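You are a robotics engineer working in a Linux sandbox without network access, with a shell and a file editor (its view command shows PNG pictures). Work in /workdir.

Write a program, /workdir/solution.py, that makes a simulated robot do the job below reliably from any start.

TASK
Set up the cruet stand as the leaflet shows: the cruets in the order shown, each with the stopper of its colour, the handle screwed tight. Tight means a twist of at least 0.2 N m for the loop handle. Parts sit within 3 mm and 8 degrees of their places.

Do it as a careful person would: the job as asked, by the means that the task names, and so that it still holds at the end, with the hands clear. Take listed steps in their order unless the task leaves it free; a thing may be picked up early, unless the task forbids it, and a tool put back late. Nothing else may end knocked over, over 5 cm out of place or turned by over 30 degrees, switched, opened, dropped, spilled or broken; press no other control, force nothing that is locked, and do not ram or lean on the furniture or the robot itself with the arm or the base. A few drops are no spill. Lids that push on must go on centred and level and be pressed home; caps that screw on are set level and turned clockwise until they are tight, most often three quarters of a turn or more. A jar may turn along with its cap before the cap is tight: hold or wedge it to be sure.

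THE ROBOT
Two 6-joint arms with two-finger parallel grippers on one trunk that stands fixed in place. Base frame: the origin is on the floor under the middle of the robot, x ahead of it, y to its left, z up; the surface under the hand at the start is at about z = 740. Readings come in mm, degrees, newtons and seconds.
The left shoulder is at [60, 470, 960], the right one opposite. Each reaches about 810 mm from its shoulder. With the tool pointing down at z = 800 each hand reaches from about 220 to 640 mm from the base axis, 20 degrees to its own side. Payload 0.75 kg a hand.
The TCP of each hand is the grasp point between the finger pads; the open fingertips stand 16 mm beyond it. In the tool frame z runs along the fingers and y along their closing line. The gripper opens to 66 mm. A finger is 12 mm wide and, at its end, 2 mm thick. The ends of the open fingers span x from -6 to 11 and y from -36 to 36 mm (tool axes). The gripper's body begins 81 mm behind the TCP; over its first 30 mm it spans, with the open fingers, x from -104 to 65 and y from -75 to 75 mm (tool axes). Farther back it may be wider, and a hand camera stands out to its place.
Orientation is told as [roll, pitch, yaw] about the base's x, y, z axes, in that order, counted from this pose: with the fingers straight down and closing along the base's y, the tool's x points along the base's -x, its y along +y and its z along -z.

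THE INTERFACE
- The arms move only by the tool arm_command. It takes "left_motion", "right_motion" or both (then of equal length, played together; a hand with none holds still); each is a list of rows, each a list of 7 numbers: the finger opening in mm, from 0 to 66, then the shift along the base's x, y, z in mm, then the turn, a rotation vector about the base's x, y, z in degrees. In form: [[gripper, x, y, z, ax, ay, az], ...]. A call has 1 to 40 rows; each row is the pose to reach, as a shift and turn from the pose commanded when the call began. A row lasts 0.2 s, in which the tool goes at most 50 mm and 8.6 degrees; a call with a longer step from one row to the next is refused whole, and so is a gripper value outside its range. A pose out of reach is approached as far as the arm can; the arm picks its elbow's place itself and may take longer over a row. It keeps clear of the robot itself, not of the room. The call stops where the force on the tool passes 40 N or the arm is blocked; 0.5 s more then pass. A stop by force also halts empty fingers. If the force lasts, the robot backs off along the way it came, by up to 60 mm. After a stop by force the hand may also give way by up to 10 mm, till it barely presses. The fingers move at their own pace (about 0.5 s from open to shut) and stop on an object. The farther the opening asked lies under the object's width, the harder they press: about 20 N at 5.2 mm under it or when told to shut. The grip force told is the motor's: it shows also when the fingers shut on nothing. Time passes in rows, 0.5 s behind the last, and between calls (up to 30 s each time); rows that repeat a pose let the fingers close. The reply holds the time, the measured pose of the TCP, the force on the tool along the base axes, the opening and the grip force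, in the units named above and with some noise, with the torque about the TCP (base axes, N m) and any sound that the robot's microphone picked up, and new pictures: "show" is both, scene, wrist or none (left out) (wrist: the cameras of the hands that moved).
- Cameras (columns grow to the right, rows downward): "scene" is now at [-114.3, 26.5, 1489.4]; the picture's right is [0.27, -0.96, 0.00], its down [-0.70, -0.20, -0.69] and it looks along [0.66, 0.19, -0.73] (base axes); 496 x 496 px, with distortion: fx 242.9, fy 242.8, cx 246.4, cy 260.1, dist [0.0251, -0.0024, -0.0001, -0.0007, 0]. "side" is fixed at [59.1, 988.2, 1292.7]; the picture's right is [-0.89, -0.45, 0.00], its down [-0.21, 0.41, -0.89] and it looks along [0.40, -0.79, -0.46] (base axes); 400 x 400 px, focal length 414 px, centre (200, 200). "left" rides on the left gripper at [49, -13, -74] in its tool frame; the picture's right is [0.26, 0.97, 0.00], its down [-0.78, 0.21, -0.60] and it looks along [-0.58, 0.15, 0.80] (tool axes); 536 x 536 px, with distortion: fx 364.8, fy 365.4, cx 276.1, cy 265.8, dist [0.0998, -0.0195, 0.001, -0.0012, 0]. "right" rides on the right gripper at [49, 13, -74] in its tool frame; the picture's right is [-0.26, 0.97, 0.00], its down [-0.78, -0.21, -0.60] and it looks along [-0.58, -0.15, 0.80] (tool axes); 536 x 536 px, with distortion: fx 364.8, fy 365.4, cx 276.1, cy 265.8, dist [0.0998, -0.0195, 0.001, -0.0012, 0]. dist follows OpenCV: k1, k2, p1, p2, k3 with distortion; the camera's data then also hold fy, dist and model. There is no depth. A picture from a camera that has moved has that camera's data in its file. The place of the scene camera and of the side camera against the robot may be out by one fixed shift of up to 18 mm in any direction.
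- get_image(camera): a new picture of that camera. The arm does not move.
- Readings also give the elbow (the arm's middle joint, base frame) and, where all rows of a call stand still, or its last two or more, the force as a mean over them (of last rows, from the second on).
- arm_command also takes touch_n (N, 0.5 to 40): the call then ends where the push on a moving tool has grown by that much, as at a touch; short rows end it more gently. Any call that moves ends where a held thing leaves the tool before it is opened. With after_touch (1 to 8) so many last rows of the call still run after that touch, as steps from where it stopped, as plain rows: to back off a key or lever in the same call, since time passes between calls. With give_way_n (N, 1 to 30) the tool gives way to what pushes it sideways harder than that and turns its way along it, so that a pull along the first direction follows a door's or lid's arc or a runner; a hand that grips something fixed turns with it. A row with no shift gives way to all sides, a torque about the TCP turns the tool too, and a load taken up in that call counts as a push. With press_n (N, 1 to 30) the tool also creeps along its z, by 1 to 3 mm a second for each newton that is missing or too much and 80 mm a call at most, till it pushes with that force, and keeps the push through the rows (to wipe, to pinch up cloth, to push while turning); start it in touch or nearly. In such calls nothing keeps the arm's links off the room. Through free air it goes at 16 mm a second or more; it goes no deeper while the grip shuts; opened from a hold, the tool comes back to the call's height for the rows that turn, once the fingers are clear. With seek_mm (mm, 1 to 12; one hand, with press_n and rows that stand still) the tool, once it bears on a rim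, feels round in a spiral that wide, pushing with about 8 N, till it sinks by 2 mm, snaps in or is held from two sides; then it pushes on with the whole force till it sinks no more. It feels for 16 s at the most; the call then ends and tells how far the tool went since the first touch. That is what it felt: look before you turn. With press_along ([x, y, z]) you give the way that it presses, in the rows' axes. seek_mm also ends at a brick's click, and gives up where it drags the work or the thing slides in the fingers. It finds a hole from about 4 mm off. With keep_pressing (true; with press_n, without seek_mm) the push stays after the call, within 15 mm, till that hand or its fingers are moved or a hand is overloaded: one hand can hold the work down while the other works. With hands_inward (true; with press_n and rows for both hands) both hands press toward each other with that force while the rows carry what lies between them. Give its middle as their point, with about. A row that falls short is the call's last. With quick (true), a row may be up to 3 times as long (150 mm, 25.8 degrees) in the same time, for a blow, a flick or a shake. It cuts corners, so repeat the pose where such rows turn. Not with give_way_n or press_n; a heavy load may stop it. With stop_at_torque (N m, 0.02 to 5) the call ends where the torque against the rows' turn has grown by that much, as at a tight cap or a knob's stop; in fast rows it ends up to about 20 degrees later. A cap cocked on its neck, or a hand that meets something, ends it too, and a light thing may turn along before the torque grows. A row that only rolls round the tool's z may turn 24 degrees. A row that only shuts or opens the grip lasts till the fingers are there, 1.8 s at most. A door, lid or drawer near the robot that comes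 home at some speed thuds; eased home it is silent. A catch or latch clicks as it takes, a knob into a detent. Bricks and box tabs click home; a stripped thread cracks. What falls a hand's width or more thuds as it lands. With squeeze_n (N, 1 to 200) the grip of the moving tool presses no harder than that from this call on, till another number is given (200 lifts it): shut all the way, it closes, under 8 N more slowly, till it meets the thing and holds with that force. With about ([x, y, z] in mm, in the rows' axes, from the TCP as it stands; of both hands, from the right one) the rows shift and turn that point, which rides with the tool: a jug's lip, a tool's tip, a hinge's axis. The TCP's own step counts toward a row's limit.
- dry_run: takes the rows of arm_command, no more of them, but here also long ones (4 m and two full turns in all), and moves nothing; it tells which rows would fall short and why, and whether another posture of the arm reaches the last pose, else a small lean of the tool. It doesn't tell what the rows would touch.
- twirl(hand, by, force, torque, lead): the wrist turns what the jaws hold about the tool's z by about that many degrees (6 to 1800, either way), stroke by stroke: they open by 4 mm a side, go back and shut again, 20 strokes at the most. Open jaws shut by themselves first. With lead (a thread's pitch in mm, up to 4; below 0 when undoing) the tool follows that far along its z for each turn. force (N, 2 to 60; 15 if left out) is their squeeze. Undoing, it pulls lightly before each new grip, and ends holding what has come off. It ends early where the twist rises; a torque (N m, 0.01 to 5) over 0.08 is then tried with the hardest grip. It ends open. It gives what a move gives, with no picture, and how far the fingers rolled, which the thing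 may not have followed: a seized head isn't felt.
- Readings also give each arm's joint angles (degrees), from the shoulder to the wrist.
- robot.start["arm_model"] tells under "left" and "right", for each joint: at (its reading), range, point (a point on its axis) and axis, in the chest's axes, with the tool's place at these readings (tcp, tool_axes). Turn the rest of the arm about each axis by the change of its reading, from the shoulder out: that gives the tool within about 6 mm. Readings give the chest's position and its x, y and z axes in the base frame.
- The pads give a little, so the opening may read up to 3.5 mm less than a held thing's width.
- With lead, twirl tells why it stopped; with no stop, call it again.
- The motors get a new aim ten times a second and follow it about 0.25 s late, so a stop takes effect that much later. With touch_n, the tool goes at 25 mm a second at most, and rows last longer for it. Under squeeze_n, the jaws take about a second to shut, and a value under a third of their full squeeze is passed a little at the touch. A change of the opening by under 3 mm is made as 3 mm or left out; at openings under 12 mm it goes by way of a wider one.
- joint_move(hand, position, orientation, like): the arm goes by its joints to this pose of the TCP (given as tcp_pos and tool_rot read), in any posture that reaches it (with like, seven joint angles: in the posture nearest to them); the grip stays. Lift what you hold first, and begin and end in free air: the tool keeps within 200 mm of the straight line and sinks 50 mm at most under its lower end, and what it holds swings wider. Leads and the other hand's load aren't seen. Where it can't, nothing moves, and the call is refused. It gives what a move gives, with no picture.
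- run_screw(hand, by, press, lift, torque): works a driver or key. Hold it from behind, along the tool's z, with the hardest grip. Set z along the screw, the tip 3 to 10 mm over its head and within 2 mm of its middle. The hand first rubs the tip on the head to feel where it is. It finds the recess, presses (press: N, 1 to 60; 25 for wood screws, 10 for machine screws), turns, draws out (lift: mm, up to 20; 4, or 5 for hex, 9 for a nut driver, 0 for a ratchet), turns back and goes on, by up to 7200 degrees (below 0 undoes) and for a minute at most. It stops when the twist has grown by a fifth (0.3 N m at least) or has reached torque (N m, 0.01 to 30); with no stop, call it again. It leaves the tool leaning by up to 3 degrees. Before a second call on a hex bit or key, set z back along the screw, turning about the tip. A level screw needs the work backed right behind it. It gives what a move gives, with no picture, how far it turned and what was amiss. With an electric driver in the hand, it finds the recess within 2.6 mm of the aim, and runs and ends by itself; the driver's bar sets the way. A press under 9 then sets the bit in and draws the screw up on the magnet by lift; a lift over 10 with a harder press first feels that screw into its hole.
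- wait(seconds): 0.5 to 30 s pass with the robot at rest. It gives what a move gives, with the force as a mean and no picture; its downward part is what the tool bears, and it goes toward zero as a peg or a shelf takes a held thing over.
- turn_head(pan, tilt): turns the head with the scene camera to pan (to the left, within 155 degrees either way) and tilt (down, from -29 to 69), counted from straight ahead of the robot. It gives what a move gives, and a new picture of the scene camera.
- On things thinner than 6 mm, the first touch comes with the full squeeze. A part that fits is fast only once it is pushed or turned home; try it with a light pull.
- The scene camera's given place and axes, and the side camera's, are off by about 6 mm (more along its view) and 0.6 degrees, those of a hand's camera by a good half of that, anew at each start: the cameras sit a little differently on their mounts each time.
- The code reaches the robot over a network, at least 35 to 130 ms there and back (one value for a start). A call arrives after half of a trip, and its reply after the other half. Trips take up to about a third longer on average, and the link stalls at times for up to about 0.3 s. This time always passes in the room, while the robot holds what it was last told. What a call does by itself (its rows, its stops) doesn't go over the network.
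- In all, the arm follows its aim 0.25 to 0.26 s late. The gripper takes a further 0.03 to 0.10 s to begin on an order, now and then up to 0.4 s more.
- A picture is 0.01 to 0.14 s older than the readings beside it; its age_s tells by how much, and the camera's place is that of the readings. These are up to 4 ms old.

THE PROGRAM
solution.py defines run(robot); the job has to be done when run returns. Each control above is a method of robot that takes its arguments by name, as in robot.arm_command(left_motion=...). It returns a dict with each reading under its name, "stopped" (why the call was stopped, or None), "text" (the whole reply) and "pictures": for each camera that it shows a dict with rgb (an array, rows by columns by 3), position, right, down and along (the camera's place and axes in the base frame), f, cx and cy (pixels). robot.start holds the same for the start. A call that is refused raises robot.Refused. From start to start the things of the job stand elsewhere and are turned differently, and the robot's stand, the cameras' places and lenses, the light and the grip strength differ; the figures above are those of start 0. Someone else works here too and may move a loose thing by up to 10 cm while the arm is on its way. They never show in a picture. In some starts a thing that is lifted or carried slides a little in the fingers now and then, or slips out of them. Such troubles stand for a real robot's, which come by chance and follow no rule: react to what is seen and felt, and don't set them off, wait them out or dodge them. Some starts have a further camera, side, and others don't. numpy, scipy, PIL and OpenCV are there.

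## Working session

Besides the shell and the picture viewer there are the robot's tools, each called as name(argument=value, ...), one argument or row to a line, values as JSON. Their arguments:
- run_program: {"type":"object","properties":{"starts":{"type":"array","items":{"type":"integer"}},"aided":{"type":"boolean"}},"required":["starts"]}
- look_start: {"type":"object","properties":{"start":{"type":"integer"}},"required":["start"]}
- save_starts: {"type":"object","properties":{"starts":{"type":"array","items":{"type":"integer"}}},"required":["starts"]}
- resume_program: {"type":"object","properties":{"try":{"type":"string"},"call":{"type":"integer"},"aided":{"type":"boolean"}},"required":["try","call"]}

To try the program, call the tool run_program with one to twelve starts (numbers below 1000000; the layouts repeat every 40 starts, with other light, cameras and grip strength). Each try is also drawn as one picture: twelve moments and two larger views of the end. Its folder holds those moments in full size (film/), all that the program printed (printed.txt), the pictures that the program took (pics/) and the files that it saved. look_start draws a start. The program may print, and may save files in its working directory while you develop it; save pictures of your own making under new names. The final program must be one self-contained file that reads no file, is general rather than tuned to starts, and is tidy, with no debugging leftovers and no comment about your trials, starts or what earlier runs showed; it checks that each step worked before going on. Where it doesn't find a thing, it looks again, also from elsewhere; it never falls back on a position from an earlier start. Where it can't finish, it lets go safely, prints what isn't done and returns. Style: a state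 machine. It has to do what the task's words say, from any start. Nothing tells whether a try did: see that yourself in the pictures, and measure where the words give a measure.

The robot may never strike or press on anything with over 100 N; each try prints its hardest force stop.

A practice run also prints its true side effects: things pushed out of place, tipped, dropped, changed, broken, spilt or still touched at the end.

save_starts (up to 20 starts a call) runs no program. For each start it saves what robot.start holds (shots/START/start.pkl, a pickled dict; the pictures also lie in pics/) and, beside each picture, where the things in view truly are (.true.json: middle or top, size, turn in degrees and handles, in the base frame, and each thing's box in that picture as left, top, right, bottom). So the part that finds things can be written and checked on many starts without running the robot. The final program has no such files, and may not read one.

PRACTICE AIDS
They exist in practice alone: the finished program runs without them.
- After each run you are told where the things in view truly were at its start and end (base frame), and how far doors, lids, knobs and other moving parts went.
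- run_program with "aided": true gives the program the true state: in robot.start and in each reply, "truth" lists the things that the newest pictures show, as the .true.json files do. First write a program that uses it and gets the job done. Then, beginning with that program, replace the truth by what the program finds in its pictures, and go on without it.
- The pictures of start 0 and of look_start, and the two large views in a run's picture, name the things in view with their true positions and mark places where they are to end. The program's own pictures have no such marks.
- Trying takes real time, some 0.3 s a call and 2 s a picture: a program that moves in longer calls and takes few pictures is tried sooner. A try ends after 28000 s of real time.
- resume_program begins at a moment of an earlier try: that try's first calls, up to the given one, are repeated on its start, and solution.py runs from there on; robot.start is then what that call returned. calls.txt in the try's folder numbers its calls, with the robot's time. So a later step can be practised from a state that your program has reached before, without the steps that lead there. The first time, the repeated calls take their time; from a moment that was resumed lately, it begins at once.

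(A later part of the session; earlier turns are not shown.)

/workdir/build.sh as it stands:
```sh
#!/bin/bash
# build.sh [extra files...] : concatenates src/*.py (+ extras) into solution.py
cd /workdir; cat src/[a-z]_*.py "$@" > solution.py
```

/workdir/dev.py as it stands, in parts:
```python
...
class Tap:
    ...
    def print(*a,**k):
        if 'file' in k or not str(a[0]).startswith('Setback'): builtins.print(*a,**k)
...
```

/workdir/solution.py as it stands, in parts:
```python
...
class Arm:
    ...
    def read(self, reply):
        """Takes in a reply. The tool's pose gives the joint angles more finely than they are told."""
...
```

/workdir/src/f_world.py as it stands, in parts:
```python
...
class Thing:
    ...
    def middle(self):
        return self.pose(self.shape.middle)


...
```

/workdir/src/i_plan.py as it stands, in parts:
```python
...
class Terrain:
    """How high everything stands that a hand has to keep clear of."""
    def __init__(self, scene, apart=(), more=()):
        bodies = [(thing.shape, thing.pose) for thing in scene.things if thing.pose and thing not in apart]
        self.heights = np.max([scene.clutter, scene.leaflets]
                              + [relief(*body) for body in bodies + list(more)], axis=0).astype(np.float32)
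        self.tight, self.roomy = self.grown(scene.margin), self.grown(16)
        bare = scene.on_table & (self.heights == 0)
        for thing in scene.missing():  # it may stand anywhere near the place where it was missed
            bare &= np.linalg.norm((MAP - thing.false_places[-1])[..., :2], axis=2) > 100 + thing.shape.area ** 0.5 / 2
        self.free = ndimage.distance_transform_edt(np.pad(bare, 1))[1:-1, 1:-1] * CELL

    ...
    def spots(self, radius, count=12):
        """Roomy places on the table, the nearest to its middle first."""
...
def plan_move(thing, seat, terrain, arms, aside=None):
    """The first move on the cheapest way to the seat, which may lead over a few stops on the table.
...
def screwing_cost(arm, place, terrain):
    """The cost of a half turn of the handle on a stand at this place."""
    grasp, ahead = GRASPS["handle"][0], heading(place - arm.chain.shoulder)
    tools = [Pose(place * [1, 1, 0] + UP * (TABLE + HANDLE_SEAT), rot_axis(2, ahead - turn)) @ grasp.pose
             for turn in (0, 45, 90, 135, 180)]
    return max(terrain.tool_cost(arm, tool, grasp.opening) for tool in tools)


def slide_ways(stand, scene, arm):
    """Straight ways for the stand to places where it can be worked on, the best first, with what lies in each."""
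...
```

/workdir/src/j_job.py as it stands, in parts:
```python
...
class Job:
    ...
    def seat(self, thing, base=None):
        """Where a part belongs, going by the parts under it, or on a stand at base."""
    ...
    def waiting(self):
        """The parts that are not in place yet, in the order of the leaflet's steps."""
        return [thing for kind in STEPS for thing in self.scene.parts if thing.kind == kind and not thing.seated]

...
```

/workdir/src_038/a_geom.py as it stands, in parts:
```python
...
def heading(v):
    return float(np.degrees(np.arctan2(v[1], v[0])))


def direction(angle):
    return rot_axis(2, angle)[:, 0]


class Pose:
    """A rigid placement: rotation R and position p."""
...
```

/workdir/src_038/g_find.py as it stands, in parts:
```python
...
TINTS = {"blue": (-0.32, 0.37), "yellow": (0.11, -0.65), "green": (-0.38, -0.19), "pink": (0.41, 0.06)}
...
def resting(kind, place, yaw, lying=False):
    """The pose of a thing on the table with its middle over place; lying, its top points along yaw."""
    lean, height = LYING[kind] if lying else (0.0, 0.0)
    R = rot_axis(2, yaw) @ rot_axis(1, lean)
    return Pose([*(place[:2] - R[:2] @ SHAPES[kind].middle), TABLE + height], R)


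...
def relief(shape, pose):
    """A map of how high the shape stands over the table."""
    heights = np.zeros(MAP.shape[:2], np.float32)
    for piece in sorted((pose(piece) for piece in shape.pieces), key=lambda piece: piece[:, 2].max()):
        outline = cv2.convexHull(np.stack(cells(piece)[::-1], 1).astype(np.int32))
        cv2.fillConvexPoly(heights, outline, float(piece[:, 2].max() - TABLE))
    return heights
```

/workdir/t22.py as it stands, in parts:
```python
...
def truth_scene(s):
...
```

```bash
cd /workdir && sed -i 's|> 100 + thing.shape.area \*\* 0.5 / 2|> 100 + thing.shape.area ** 0.5|' src/i_plan.py && cat mock2.py | head -90 | cut -c1-220
```

```text
# runs the job's states on a fake robot with fake sight and random faults, to catch crashes
from t22 import *
import sv,traceback,random,types
G=Job.__init__.__globals__
class Refused(Exception): pass
class Fake:
    Refused=Refused
    def __init__(s,n,rnd):
        s.start=pickle.load(open('/workdir/shots/%d/start.pkl'%n,'rb')); s.st={}; s.n=0; s.rnd=rnd; s.job=None; s.fault=0
        for h in('left','right'):
            q=np.array(s.start[h+'_joint angles'])[[0,1,3,4,5,6]]; s.st[h]=[Chain(h).forward(q),q,66.]
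    def rep(s,stopped=None):
        r=dict(s.start); s.n+=1; r['stopped']=stopped; J=s.job
        for h,(P,q,g) in s.st.items():
            r[h+'_tcp_pos']=list(P.p); r[h+'_tool_rot']=list(Rotation.from_matrix(P.R@TOOL_DOWN).as_euler('xyz',degrees=True)); r[h+'_joint angles']=list(np.insert(q,2,0)); r[h+'_gripper_width']=g
            r[h+'_moment']=list(-P.axis*(0.1+(max(J.turned-1300,0)/40 if J and J.arm.held is J.handle and J.handle.seated else 0)))
        return r
    def arm_command(s,left_motion=None,right_motion=None,**k):
        J=s.job; stopped=None
        for h,m in(('left',left_motion),('right',right_motion)):
            if m:
                assert 0<len(m)<=40,len(m); P0,_,g=s.st[h]
                for row in m:
                    P=Pose(P0.p+row[1:4],rot(row[4:])@P0.R); q=Chain(h).inverse(P,s.st[h][1])
                    if q is None or (q<JOINT_LOW).any() or (q>JOINT_HIGH).any(): print('  call',s.n,J.name,h,'out of reach',P.p.round(),q if q is None else q.round()); continue
                    if row[0]>0: g=row[0]
                    elif g>0 and not J.arm.held: g=J.move.grasp.width if J.move and s.rnd.random()>s.fault else 0.
                    s.st[h]=[P,q,g]
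                    if 'touch_n' in k and J.name=='insert' and (P@J.arm.held.grip).p[2]<J.seat(J.arm.held).p[2]+.5: stopped='touch'; break
                    if 'touch_n' in k and s.rnd.random()<s.fault/3: stopped='touch'; break
                if J.arm.held and J.arm.held is not J.stand and s.rnd.random()<s.fault/12: s.st[h][2]=0.; stopped='left the tool'; t=J.arm.held; t.seated or s.drop(t)
        return s.rep(stopped)
    def drop(s,t):
        T=Terrain(s.job.scene); t.fell=resting(t.kind,s.rnd.choice(T.spots(50)),s.rnd.uniform(0,360),t.kind!='frame')
    def __getattr__(s,n): return lambda **k:s.rep()
def go(a):
    n,fault=a; rnd=random.Random(n); F=Fake(n,rnd); F.fault=fault; W0,_=truth_scene(n); log=[]
    G['find_mount']=lambda p,t,o:Pose([49,-13,-74])
    Arm.lead=lambda s,a,w:np.zeros(6)
    Arm.take_picture=lambda s:(s.follow([s.angles]),types.SimpleNamespace(arm=s,verdicts={},shows_stand=True))[1]
    G['table_colour']=lambda *a:np.zeros(3)
    class J(Job):
        def step(s,name):
            s.name=name
            try: return getattr(Job,name)(s)
            except Setback as e: log.append(s.name+': '+str(e)); raise
            except Exception: print(traceback.format_exc()); s.setbacks+=10; raise
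    for name in 'survey choose study_post approach withdraw grip slide carry set_down insert screw regrip tighten inspect recover finish'.split(): setattr(J,name,lambda s,name=name:s.step(name))
    job=J(F); job.name=''; F.job=job; S=job.scene; by={t.name:t for t in W0.things}
    def observe(shot): shot.verdicts={t:rnd.random()>fault/4 or t is not shot.arm.held for t in S.things}
    def find(t,shots): t.shape,t.seated=SHAPES[t.kind],False; S.rest(t,getattr(t,'fell',None) or by[t.name].pose,1,1)
    def leaf(shots):
        if len(shots)>1 and n%2: return False
        S.order,S.wall,S.leaflets=W0.order,W0.wall,W0.leaflets; return True
    def mp(shots): S.clutter,S.on_table=W0.clutter,W0.on_table
    S.observe,S.find,S.read_leaflet,S.map_table=observe,find,leaf,mp; S.blockers=lambda *a:[]; S.check_stance=lambda *a:None; S.likeliest=lambda sh,t,p:p[0]
    S.post_yaw=lambda *a:10.; S.enter=S.follow=lambda *a:None
    G['print']=lambda *a:log.append(a[0][:200]) if a[0]!='Setback:' else None
    job.run(); return n,F.n,job.moves,job.setbacks,(log if not fault else log[-1:])
if __name__=='__main__':
    from multiprocessing import Pool
    for r in Pool(2).imap(go,[(n,float(sys.argv[2])) for n in eval(sys.argv[1])]): print(*r)
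```

```bash
cd /workdir && sed -e 's/(log if not fault else log\[-1:\])/(log[-14:],[(t.name,t.middle.round(),round(heading(t.pose.axis)),is_lying(t.pose)) for t in job.waiting() if t.pose],job.stand.middle.round(),job.surveys,S.wall)/' mock2.py > mock3.py && python3 mock3.py "[4]" 0.1 2>&1 | grep -v -i "gimbal\|self.read" | tail -3 | cut -c1-1500
```

```text
4 744 36 9 (['grip: the fingers closed to 0.0 mm on the blue cruet', 'grip: the fingers closed to 0.0 mm on the blue stopper', 'approach: the fingers met something over the blue stopper', 'approach: the fingers met something over the blue stopper', 'grip: the fingers closed to 0.0 mm on the blue stopper', 'grip: the fingers closed to 0.0 mm on the blue stopper', 'insert: the left arm was stopped: left the tool', 'No way to go on was found; looking again.', 'No way to go on was found; looking again.', 'No way to go on was found; looking again.', 'No way to go on was found; looking again.', 'No way to go on was found; looking again.', 'No way to go on was found; looking again.', 'Not done: the blue stopper is not in its place; the handle is not in its place; the handle is not tight'], [('blue stopper', array([560.,  48., 750.]), -11, True), ('handle', array([339., 251., 749.]), 31, True)], array([442., 127., 780.]), 12, 628.0)
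```

```bash
cd /workdir && sed -n '1,112p' src/i_plan.py && cat t22.py | head -40 | cut -c1-240
```

```text
# ---------------------------------------------------------------- planning grasps and ways

LIFT = 105.0
BODY_FRONT, BODY_TOP = 172.0, 890.0
STOP_COST, SKEW_COST, FAILURE_COST = 6.0, 4.0, 2.5


def lattice(first, second, first_z, second_z):
    """Points on the faces of a block between two rectangles (x0, x1, y0, y1) at two heights."""
    points = []
    for share in np.linspace(0, 1, int(abs(first_z - second_z) / 9) + 2):
        x0, x1, y0, y1 = np.array(first) + share * (np.array(second) - first)
        xs, ys = np.linspace(x0, x1, int((x1 - x0) / 9) + 2), np.linspace(y0, y1, int((y1 - y0) / 9) + 2)
        points += [(x, y, first_z + share * (second_z - first_z)) for x in xs for y in ys
                   if share == 0 or x in (x0, x1) or y in (y0, y1)]
    return np.array(points)


@functools.cache
def hand_points(opening):
    """The outside of the hand in the tool's frame."""
    wedge = lattice((-1, 9, 0, 2), (-24, 24, 5, 27), 16, -45)
    finger = np.r_[wedge, lattice((-24, 24, 5, 40), (-24, 24, 5, 40), -45, -81)] + [0, opening / 2, 0]
    rail = lattice((-27, 27, -78, 78), (-27, 27, -78, 78), -78, -111)
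    camera = lattice((24, 66, -35, 35), (24, 78, -35, 35), -69, -120)
    housing = lattice((-113, -24, -30, 30), (-113, -24, -30, 30), -99, -135)
    wrist = lattice((-45, 45, -45, 45), (-45, 45, -45, 45), -170, -245)[::5]
    return np.r_[finger, finger * [1, -1, 1], rail, camera, housing, wrist]


class Grasp:
    """A way to hold a part: the pads close on its axis at a height, the fingers pitched away from that axis.

    In the part's frame, pose is the tool's before the fingers close, and hold is the tool's after that."""

    def __init__(self, height, depth, width, opening, pitch, seats=True, across=False):
        self.height, self.width, self.opening, self.pitch = height, width, opening, pitch
        self.skew, self.aligns = 0, True
        self.seating_cost = abs(pitch - 10) / 25 if seats else np.inf
        R = tool_axes(90 * across, pitch)
        self.pose = self.hold = Pose(UP * height - R @ [0 if across else 3.4, 0, depth], R)

    def askew(self, kind, skew):
        """Turns the grasp about the vertical for a lying part. All but a stopper swing into line in the grip."""
        self.skew, self.aligns, self.seating_cost = skew, kind != "stopper", np.inf
        vertical = rot_axis(1, -LYING[kind][0] * np.sign(self.pitch)) @ UP
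        self.pose = self.pose.turned(rot(skew * vertical), UP * self.height)
        self.hold = self.hold if self.aligns else self.pose
        return self

    def at(self, pose):
        """The tool pose for a thing at this pose, a little higher where the fingertips would be in the table."""
        tool, points = pose @ self.pose, hand_points(self.opening)
        return tool.raised(np.clip(TABLE + 0.1 - tool(points[points[:, 2] > 10])[:, 2].min(), 0, 4))

    def fits(self, width):
        """Whether the shut fingers read as they should on the part."""
        return width > self.width / 2 and abs(width - self.width) < (15 if self.skew else 3)


GRASPS = {
    "stand": [Grasp(30 + pitch / 20, 8, 20.6, 44, pitch) for pitch in (0, 20, 35, 48)],
    "frame": [Grasp(13 + pitch / 10, 7, 23.2, 38, pitch, seats=pitch < 30) for pitch in (0, 15, 25, 40)],
    "cruet": [Grasp(78.5, 12.5, 19.7, 42, pitch) for pitch in (8, 20, 30, 40, 48, -20, -48)]
    + [Grasp(40, 8, 37, 60, pitch, seats=False) for pitch in (90, -90, 120, -120)]
    + [Grasp(78.5, 11, 19.7, 34, pitch, seats=False) for pitch in (90, -90)]
    + [Grasp(35, 8, 37, 66, pitch).askew("cruet", skew) for pitch in (50, -50, 130, -130) for skew in (25, -25)],
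    "stopper": [Grasp(26, 10, 19.2, 40, pitch) for pitch in (15, 28, 38, 46, -20, -36, 60, -60, 76, -76)]
    + [Grasp(26, 11, 19.2, 32, pitch, seats=False) for pitch in (90, -90, 110, -110, 125)]
    + [Grasp(9, 13, 10.6, 26, pitch, seats=False) for pitch in (90, -90, 115)]
    + [Grasp(26, 10, 28, opening, pitch).askew("stopper", side * skew) for pitch in (32, -32, 120, -120)
       for skew, opening in ((30, 44), (60, 62)) for side in (1, -1)]
    + [Grasp(21, 10, 35, 60, pitch).askew("stopper", skew) for pitch in (76, 55, -55, 32, -32) for skew in (90, -90)],
    "handle": [Grasp(LOOP_CENTRE, 8, 5.2, 30, 0, across=True)]
    + [Grasp(42, 10, 11.5, 36, pitch, seats=False) for pitch in (96, -96, 72, -72, 120, -120, -138)]
    + [Grasp(42, 10, 11.5, 62, pitch, seats=False) for pitch in (52, -51, 60)]
    + [Grasp(30, 10.5, 13, 66, pitch).askew("handle", skew) for pitch in (52, -51, 140, -140) for skew in (25, -25)]
    + [Grasp(26, 10.5, 13, 66, pitch).askew("handle", skew) for pitch in (130, -130, 140) for skew in (42, -42)]}
ANY_SPIN = range(0, 360, 15)


def spun(pose, spin):
    """A resting pose, set level unless it plainly leans, and turned about the thing's own axis."""
    lean = angle_between(pose.axis, UP)
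    if is_lying(pose):
        pose = Pose(pose.p, rot_axis(2, heading(pose.axis)) @ rot_axis(1, lean))
    return (upright(pose) if lean < 6 else pose) @ Pose(R=rot_axis(2, spin))


def spins(kind, pose):
    """The turns about its own axis that make no difference to how a resting thing can be grasped."""
    if is_lying(pose) or kind == "handle":
        return (0, 180)
    return (0, 90, 180, 270) if kind == "frame" else ANY_SPIN


def seat_spins(kind):
    return (0, 90, 180, 270) if kind == "frame" else ANY_SPIN


def posture_cost(q):
    """How awkward a posture is: near a limit, or with the wrist straight or wound up."""
    if q is None or (q < JOINT_LOW + [12, 5, 22, 12, 125, 12]).any() or (q > JOINT_HIGH - [12, 3, 7, 12, 8, 12]).any():
        return np.inf
    return max(45 - q[4], 0) / 25 + max(q[1] - 63, 0) / 2 + (q[3] / 110) ** 2 + (q[5] / 170) ** 4


def stretch_cost(q):
    """The straighter the elbow, the less exactly the hand comes to rest."""
    return (0.13 / np.sin(np.radians(q[2] - 11.3) / 2) ** 2) ** 2
from sv import *
import time
def box(t,h,grow=3):
    c=np.array([[x*(t['size'][0]/2+grow),y*(t['size'][1]/2+grow),z] for x in(-1,1) for y in(-1,1) for z in(0,h)]); return relief(Shape([Convex(c)],0),Pose([*t['centre'][:2],TABLE],rot_axis(2,t['yaw'])))
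def truth_scene(s):
    T=things(s); A=[]
    for side in('left','right'):
        a=object.__new__(Arm); a.side=side; a.chain=Chain(side); a.held=None; A.append(a)
    th=[Thing('cruet',c) for c in TINTS]+[Thing('stand'),Thing('frame')]+[Thing('stopper',c) for c in TINTS]+[Thing('handle'),Thing('block')]
    W=Scene(A,th); miss=[]
    for t in th:
        x=T.get(TN.get(t.kind,t.name))
        if x is None: miss.append(t.name); continue
        ly=x['tilt']>45; t.pose=resting(t.kind,np.array(x['centre']),x['yaw']+(90 if t.kind=='stopper' else -90)*ly,ly)
    L=[x for k,x in T.items() if 'leaflet' in k]; W.wall=min(x['centre'][0] for x in L)-98 if L else {1:726,7:676,26:668,32:676,31:676,33:676,34:676}.get(s,626)
    cy=T['cruet leaflet']['centre'][1] if 'cruet leaflet' in T else T['candelabra leaflet']['centre'][1]+428 if 'candelabra leaflet' in T else 379; W.leaflets=LEAFLET_HEIGHT*np.clip((MAP[...,0]-W.wall)/np.where(MAP[...,1]>cy-195,150,36),0,1
    W.clutter=np.max([box(x,40 if 'block' in k else 66,3 if 'block' in k else -8) for k,x in T.items() if 'tree' in k and 'leaflet' not in k]+[0*MAP[...,0]],0)
    W.on_table=(MAP[...,0]>max(W.wall-385,235))&(MAP[...,0]<W.wall)&(MAP[...,1]<max(t.pose.p[1] for t in th if t.pose)+90)
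    W.order=tuple(TINTS); return W,miss
if __name__=='__main__':
  for s in range(40):
    W,miss=truth_scene(s); st=W.things[4]
    print(s,miss,W.wall,st.pose and st.pose.p[:2],[round(norm((st.pose.p-a.chain.shoulder)[:2])) for a in W.arms],round(min(t.middle[0] for t in W.things if t.pose)),end=' || ' if s%2==0 else '\n')
```

```bash
cd /workdir && cat > t58.py <<'E'
import os; os.environ['OMP_NUM_THREADS']=os.environ['OPENBLAS_NUM_THREADS']='1'
from t22 import *
import multiprocessing as mp
def staged(n,kind):
    W,miss=truth_scene(n)
    if [m for m in miss if m!='block']: return None
    J=object.__new__(Job); by={t.name:t for t in W.things}; J.scene,J.arms=W,W.arms; J.stand,J.frame,J.handle=by['stand'],by['frame'],by['handle']
    J.cruets={c:by[c+' cruet'] for c in TINTS}; J.stoppers={c:by[c+' stopper'] for c in TINTS}; J.first_ring=45.; J.tight=False
    if screwing_cost(W.arms[0],J.stand.pose.p,Terrain(W,W.parts))>2.5:
        ways=slide_ways(J.stand,W,W.arms[0]); J.stand.pose=Pose(ways[0][1][-1])
        for t in ways[0][2]: t.pose=resting(t.kind,Terrain(W).spots(40)[0],0)
    for t in [J.frame]+list(J.cruets.values())*(kind=='stopper'): t.pose=J.seat(t); t.seated=True
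    return J
def sample(J,t,rng):
    T=Terrain(J.scene,[t])
    for _ in range(100):
        pose=resting(t.kind,t.middle+direction(rng.uniform(0,360))*rng.uniform(20,90),rng.uniform(0,360),True)
        if T.free[relief(t.shape,pose)>0].min()>5: return pose
def go(a):
    n,kind=a; J=staged(n,kind); out=[]; rng=np.random.default_rng(n)
    if not J: return []
    W=J.scene
    for t in [t for t in W.things if t.kind==kind]:
        old=t.pose; pose=sample(J,t,rng)
        if not pose: continue
        t.pose=pose; res=None
        for W.margin in(4.,0.):
            m=plan_move(t,J.seat(t),Terrain(W,[t]),W.arms)
            if m: res=('ok',W.margin,round(m.cost)); break
        if not res:
            alone=plan_move(t,J.seat(t),Terrain(W,[o for o in J.waiting() if o.colour]),W.arms); res=('neighbour' if alone else 'STUCK',)
        out.append((n,t.name,t.middle[:2].round().tolist(),round(heading(pose.axis)),W.wall,J.stand.pose.p[:2].round().tolist(),res,pose)); t.pose=old; W.margin=4.
    return out
if __name__=='__main__':
    kind=sys.argv[1]
    with mp.Pool(2) as p: R=sum(p.map(go,[(n,kind) for n in range(40)],1),[])
    pickle.dump([r[:7]+((r[7].p,r[7].R),) for r in R],open('t58_%s.pkl'%kind,'wb'))
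    print(kind,len(R),collections.Counter(r[6][:2] for r in R))
    for r in R:
        if r[6][0]=='STUCK': print(*r[:6])
E
time timeout 570 python3 t58.py stopper 2>&1 | tail -30
```

```text
stopper 160 Counter({('ok', 4.0): 149, ('ok', 0.0): 7, ('STUCK',): 3, ('neighbour',): 1})
14 blue stopper [608.0, 99.0] -107 626.0 [414.0, 161.0]
15 pink stopper [589.0, -1.0] 130 626.0 [416.0, 44.0]
36 pink stopper [560.0, 72.0] -29 626 [448.0, 88.0]
real	1m38.084s
user	3m8.429s
sys	0m0.123s
```

```bash
cd /workdir && time timeout 570 python3 t58.py cruet 2>&1 | tail -30
```

```text
cruet 160 Counter({('ok', 4.0): 110, ('neighbour',): 30, ('STUCK',): 12, ('ok', 0.0): 8})
1 blue cruet [611.0, 40.0] 152 726 [534.0, 228.0]
1 green cruet [622.0, -64.0] 109 726 [534.0, 228.0]
6 green cruet [553.0, 82.0] 38 628.0 [416.0, 114.0]
10 blue cruet [568.0, -59.0] -62 628.0 [438.0, 117.0]
17 yellow cruet [441.0, -202.0] -95 678.0 [487.0, 159.0]
17 pink cruet [642.0, -263.0] 59 678.0 [487.0, 159.0]
27 yellow cruet [591.0, -139.0] 106 626.0 [476.0, 133.0]
28 yellow cruet [555.0, -23.0] 119 628.0 [493.0, 135.0]
29 pink cruet [401.0, 172.0] -45 626.0 [483.0, 226.0]
31 yellow cruet [601.0, -34.0] 109 676 [538.0, 191.0]
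33 pink cruet [627.0, -385.0] 7 676 [464.0, 117.0]
38 yellow cruet [545.0, -272.0] 26 626 [494.0, 161.0]
real	1m27.472s
user	2m42.702s
sys	0m0.121s
```

```bash
cd /workdir && for d in runs/03[2-7]_* runs/041_*; do grep -E "== MOVE (.* cruet|.* stopper) .*lying" $d/trace.txt | awk -v d=$d '{k=$4" "$5; if(!(k in s)){s[k]=1; print d, $0}}' | cut -c6-150; done; ls -d runs/03[2-7]_* runs/041_* | wc -l; grep -h "left the tool\|held thi\|slipped" runs/03[2-7]_*/trace.txt runs/041_*/trace.txt | wc -l; for d in runs/03[2-7]_* runs/041_*; do awk '/== MOVE/{m=$4" "$5} /held thi|slipped/{print m}' $d/trace.txt; done | awk '{print ($2=="cruet"||$2=="stopper")?$2:$1}' | sort | uniq -c
```

```text
032_start10 225/59 == MOVE green stopper left 110 0 cost 16.89 from [476.  -44.3 756.6] lying to [414.2 254.6 744.9] True T[470, -40] y141 t0 z74
032_start4 423/104 == MOVE pink stopper right -76 180 cost 14.48 from [ 284.6 -291.6  748.9] lying to [442.2 -70.6 744.9] True T[286, -288] y-81 
033_start1 420/93 == MOVE blue stopper right 110 0 cost 15.13 from [ 556.8 -141.1  750.5] lying to [416.6   8.5 747.5] True T[554, -150] y-91 t90
033_start13 407/91 == MOVE yellow stopper right 55 0 cost 17.77 from [ 527.1 -398.3  749.7] lying to [390.7 -25.2 747.5] True T[528, -391] y-97 t
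034_start18 279/69 == MOVE yellow stopper right 60 0 cost 8.58 from [ 496.1 -199.7  750.4] lying to None None T[498, -203] y-145 t90 z739
034_start19 307/88 == MOVE green stopper right 76 0 cost 23.30 from [402.3 -56.  751. ] lying to [424.6 -80.5 747.5] True T[399, -52] y-15 t90 z7
034_start20 151/47 == MOVE yellow cruet right 130 0 cost 28.76 from [597.7 -26.4 758.7] lying to [ 398.  -124.   758.6] True T[592, -40] y160 t90
034_start21 354/83 == MOVE yellow stopper right 115 0 cost 16.66 from [ 614.2 -118.2  750.6] lying to [332.8  -7.2 747.5] True T[614, -115] y129 
034_start23 336/84 == MOVE green stopper right -90 180 cost 14.65 from [ 548.4 -226.3  749.5] lying to [420.8 -63.2 747.5] True T[534, -225] y80 
036_start30 295/80 == MOVE yellow stopper left -90 180 cost 15.54 from [545.7 204.6 750.1] lying to [313.9 245.2 747.5] True T[543, 207] y32 t90 
036_start32 352/79 == MOVE pink stopper left -90 180 cost 13.88 from [360.2 -17.7 750.5] lying to [548.6 260.5 747.5] True T[361, -20] y149 t90 z
037_start81 360/90 == MOVE blue stopper right 110 0 cost 14.88 from [ 558.4 -142.4  749.9] lying to [416.6 -63.5 747.5] True T[554, -150] y-91 t9
037_start84 322/75 == MOVE pink stopper right -90 180 cost 14.41 from [ 285.3 -289.4  750.1] lying to [330.7 -10.8 747.5] True T[285, -288] y-81 
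037_start86 118/34 == MOVE blue stopper left -76 180 cost 10.02 from [344.1 -25.3 750. ] lying to [500.6 288.5 747.5] True T[349, -25] y2 t90 z73
041_start315 440/105 == MOVE blue stopper left 76 0 cost 8.91 from [307.5 136.8 749.9] lying to None None T[304, 136] y22 t90 z738
041_start321 362/90 == MOVE blue stopper right 110 0 cost 15.32 from [ 557.3 -141.7  750.1] lying to [416.6   8.5 747.5] True T[554, -150] y-91 t
041_start324 351/83 == MOVE yellow stopper right 90 0 cost 16.76 from [ 290.5 -255.4  750.9] lying to [328.6 -39.5 747.5] True T[289, -257] y63 t
041_start324 447/103 == MOVE pink stopper right -110 180 cost 14.12 from [ 285.4 -288.1  751. ] lying to [433.9 -77.2 747.5] True T[285, -288] y-
67
11
      8 cruet
      2 frame
      1 handlegrep: runs/035_start27/trace.txt: No such file or directory
awk: fatal: cannot open file `runs/035_start27/trace.txt' for reading: No such file or directory
```

```bash
cd /workdir && ./build.sh && awk 'length>120' solution.py | wc -l && python3 -c "import ast;ast.parse(open('solution.py').read())" && ./build.sh dev.py
```

```text
0
```

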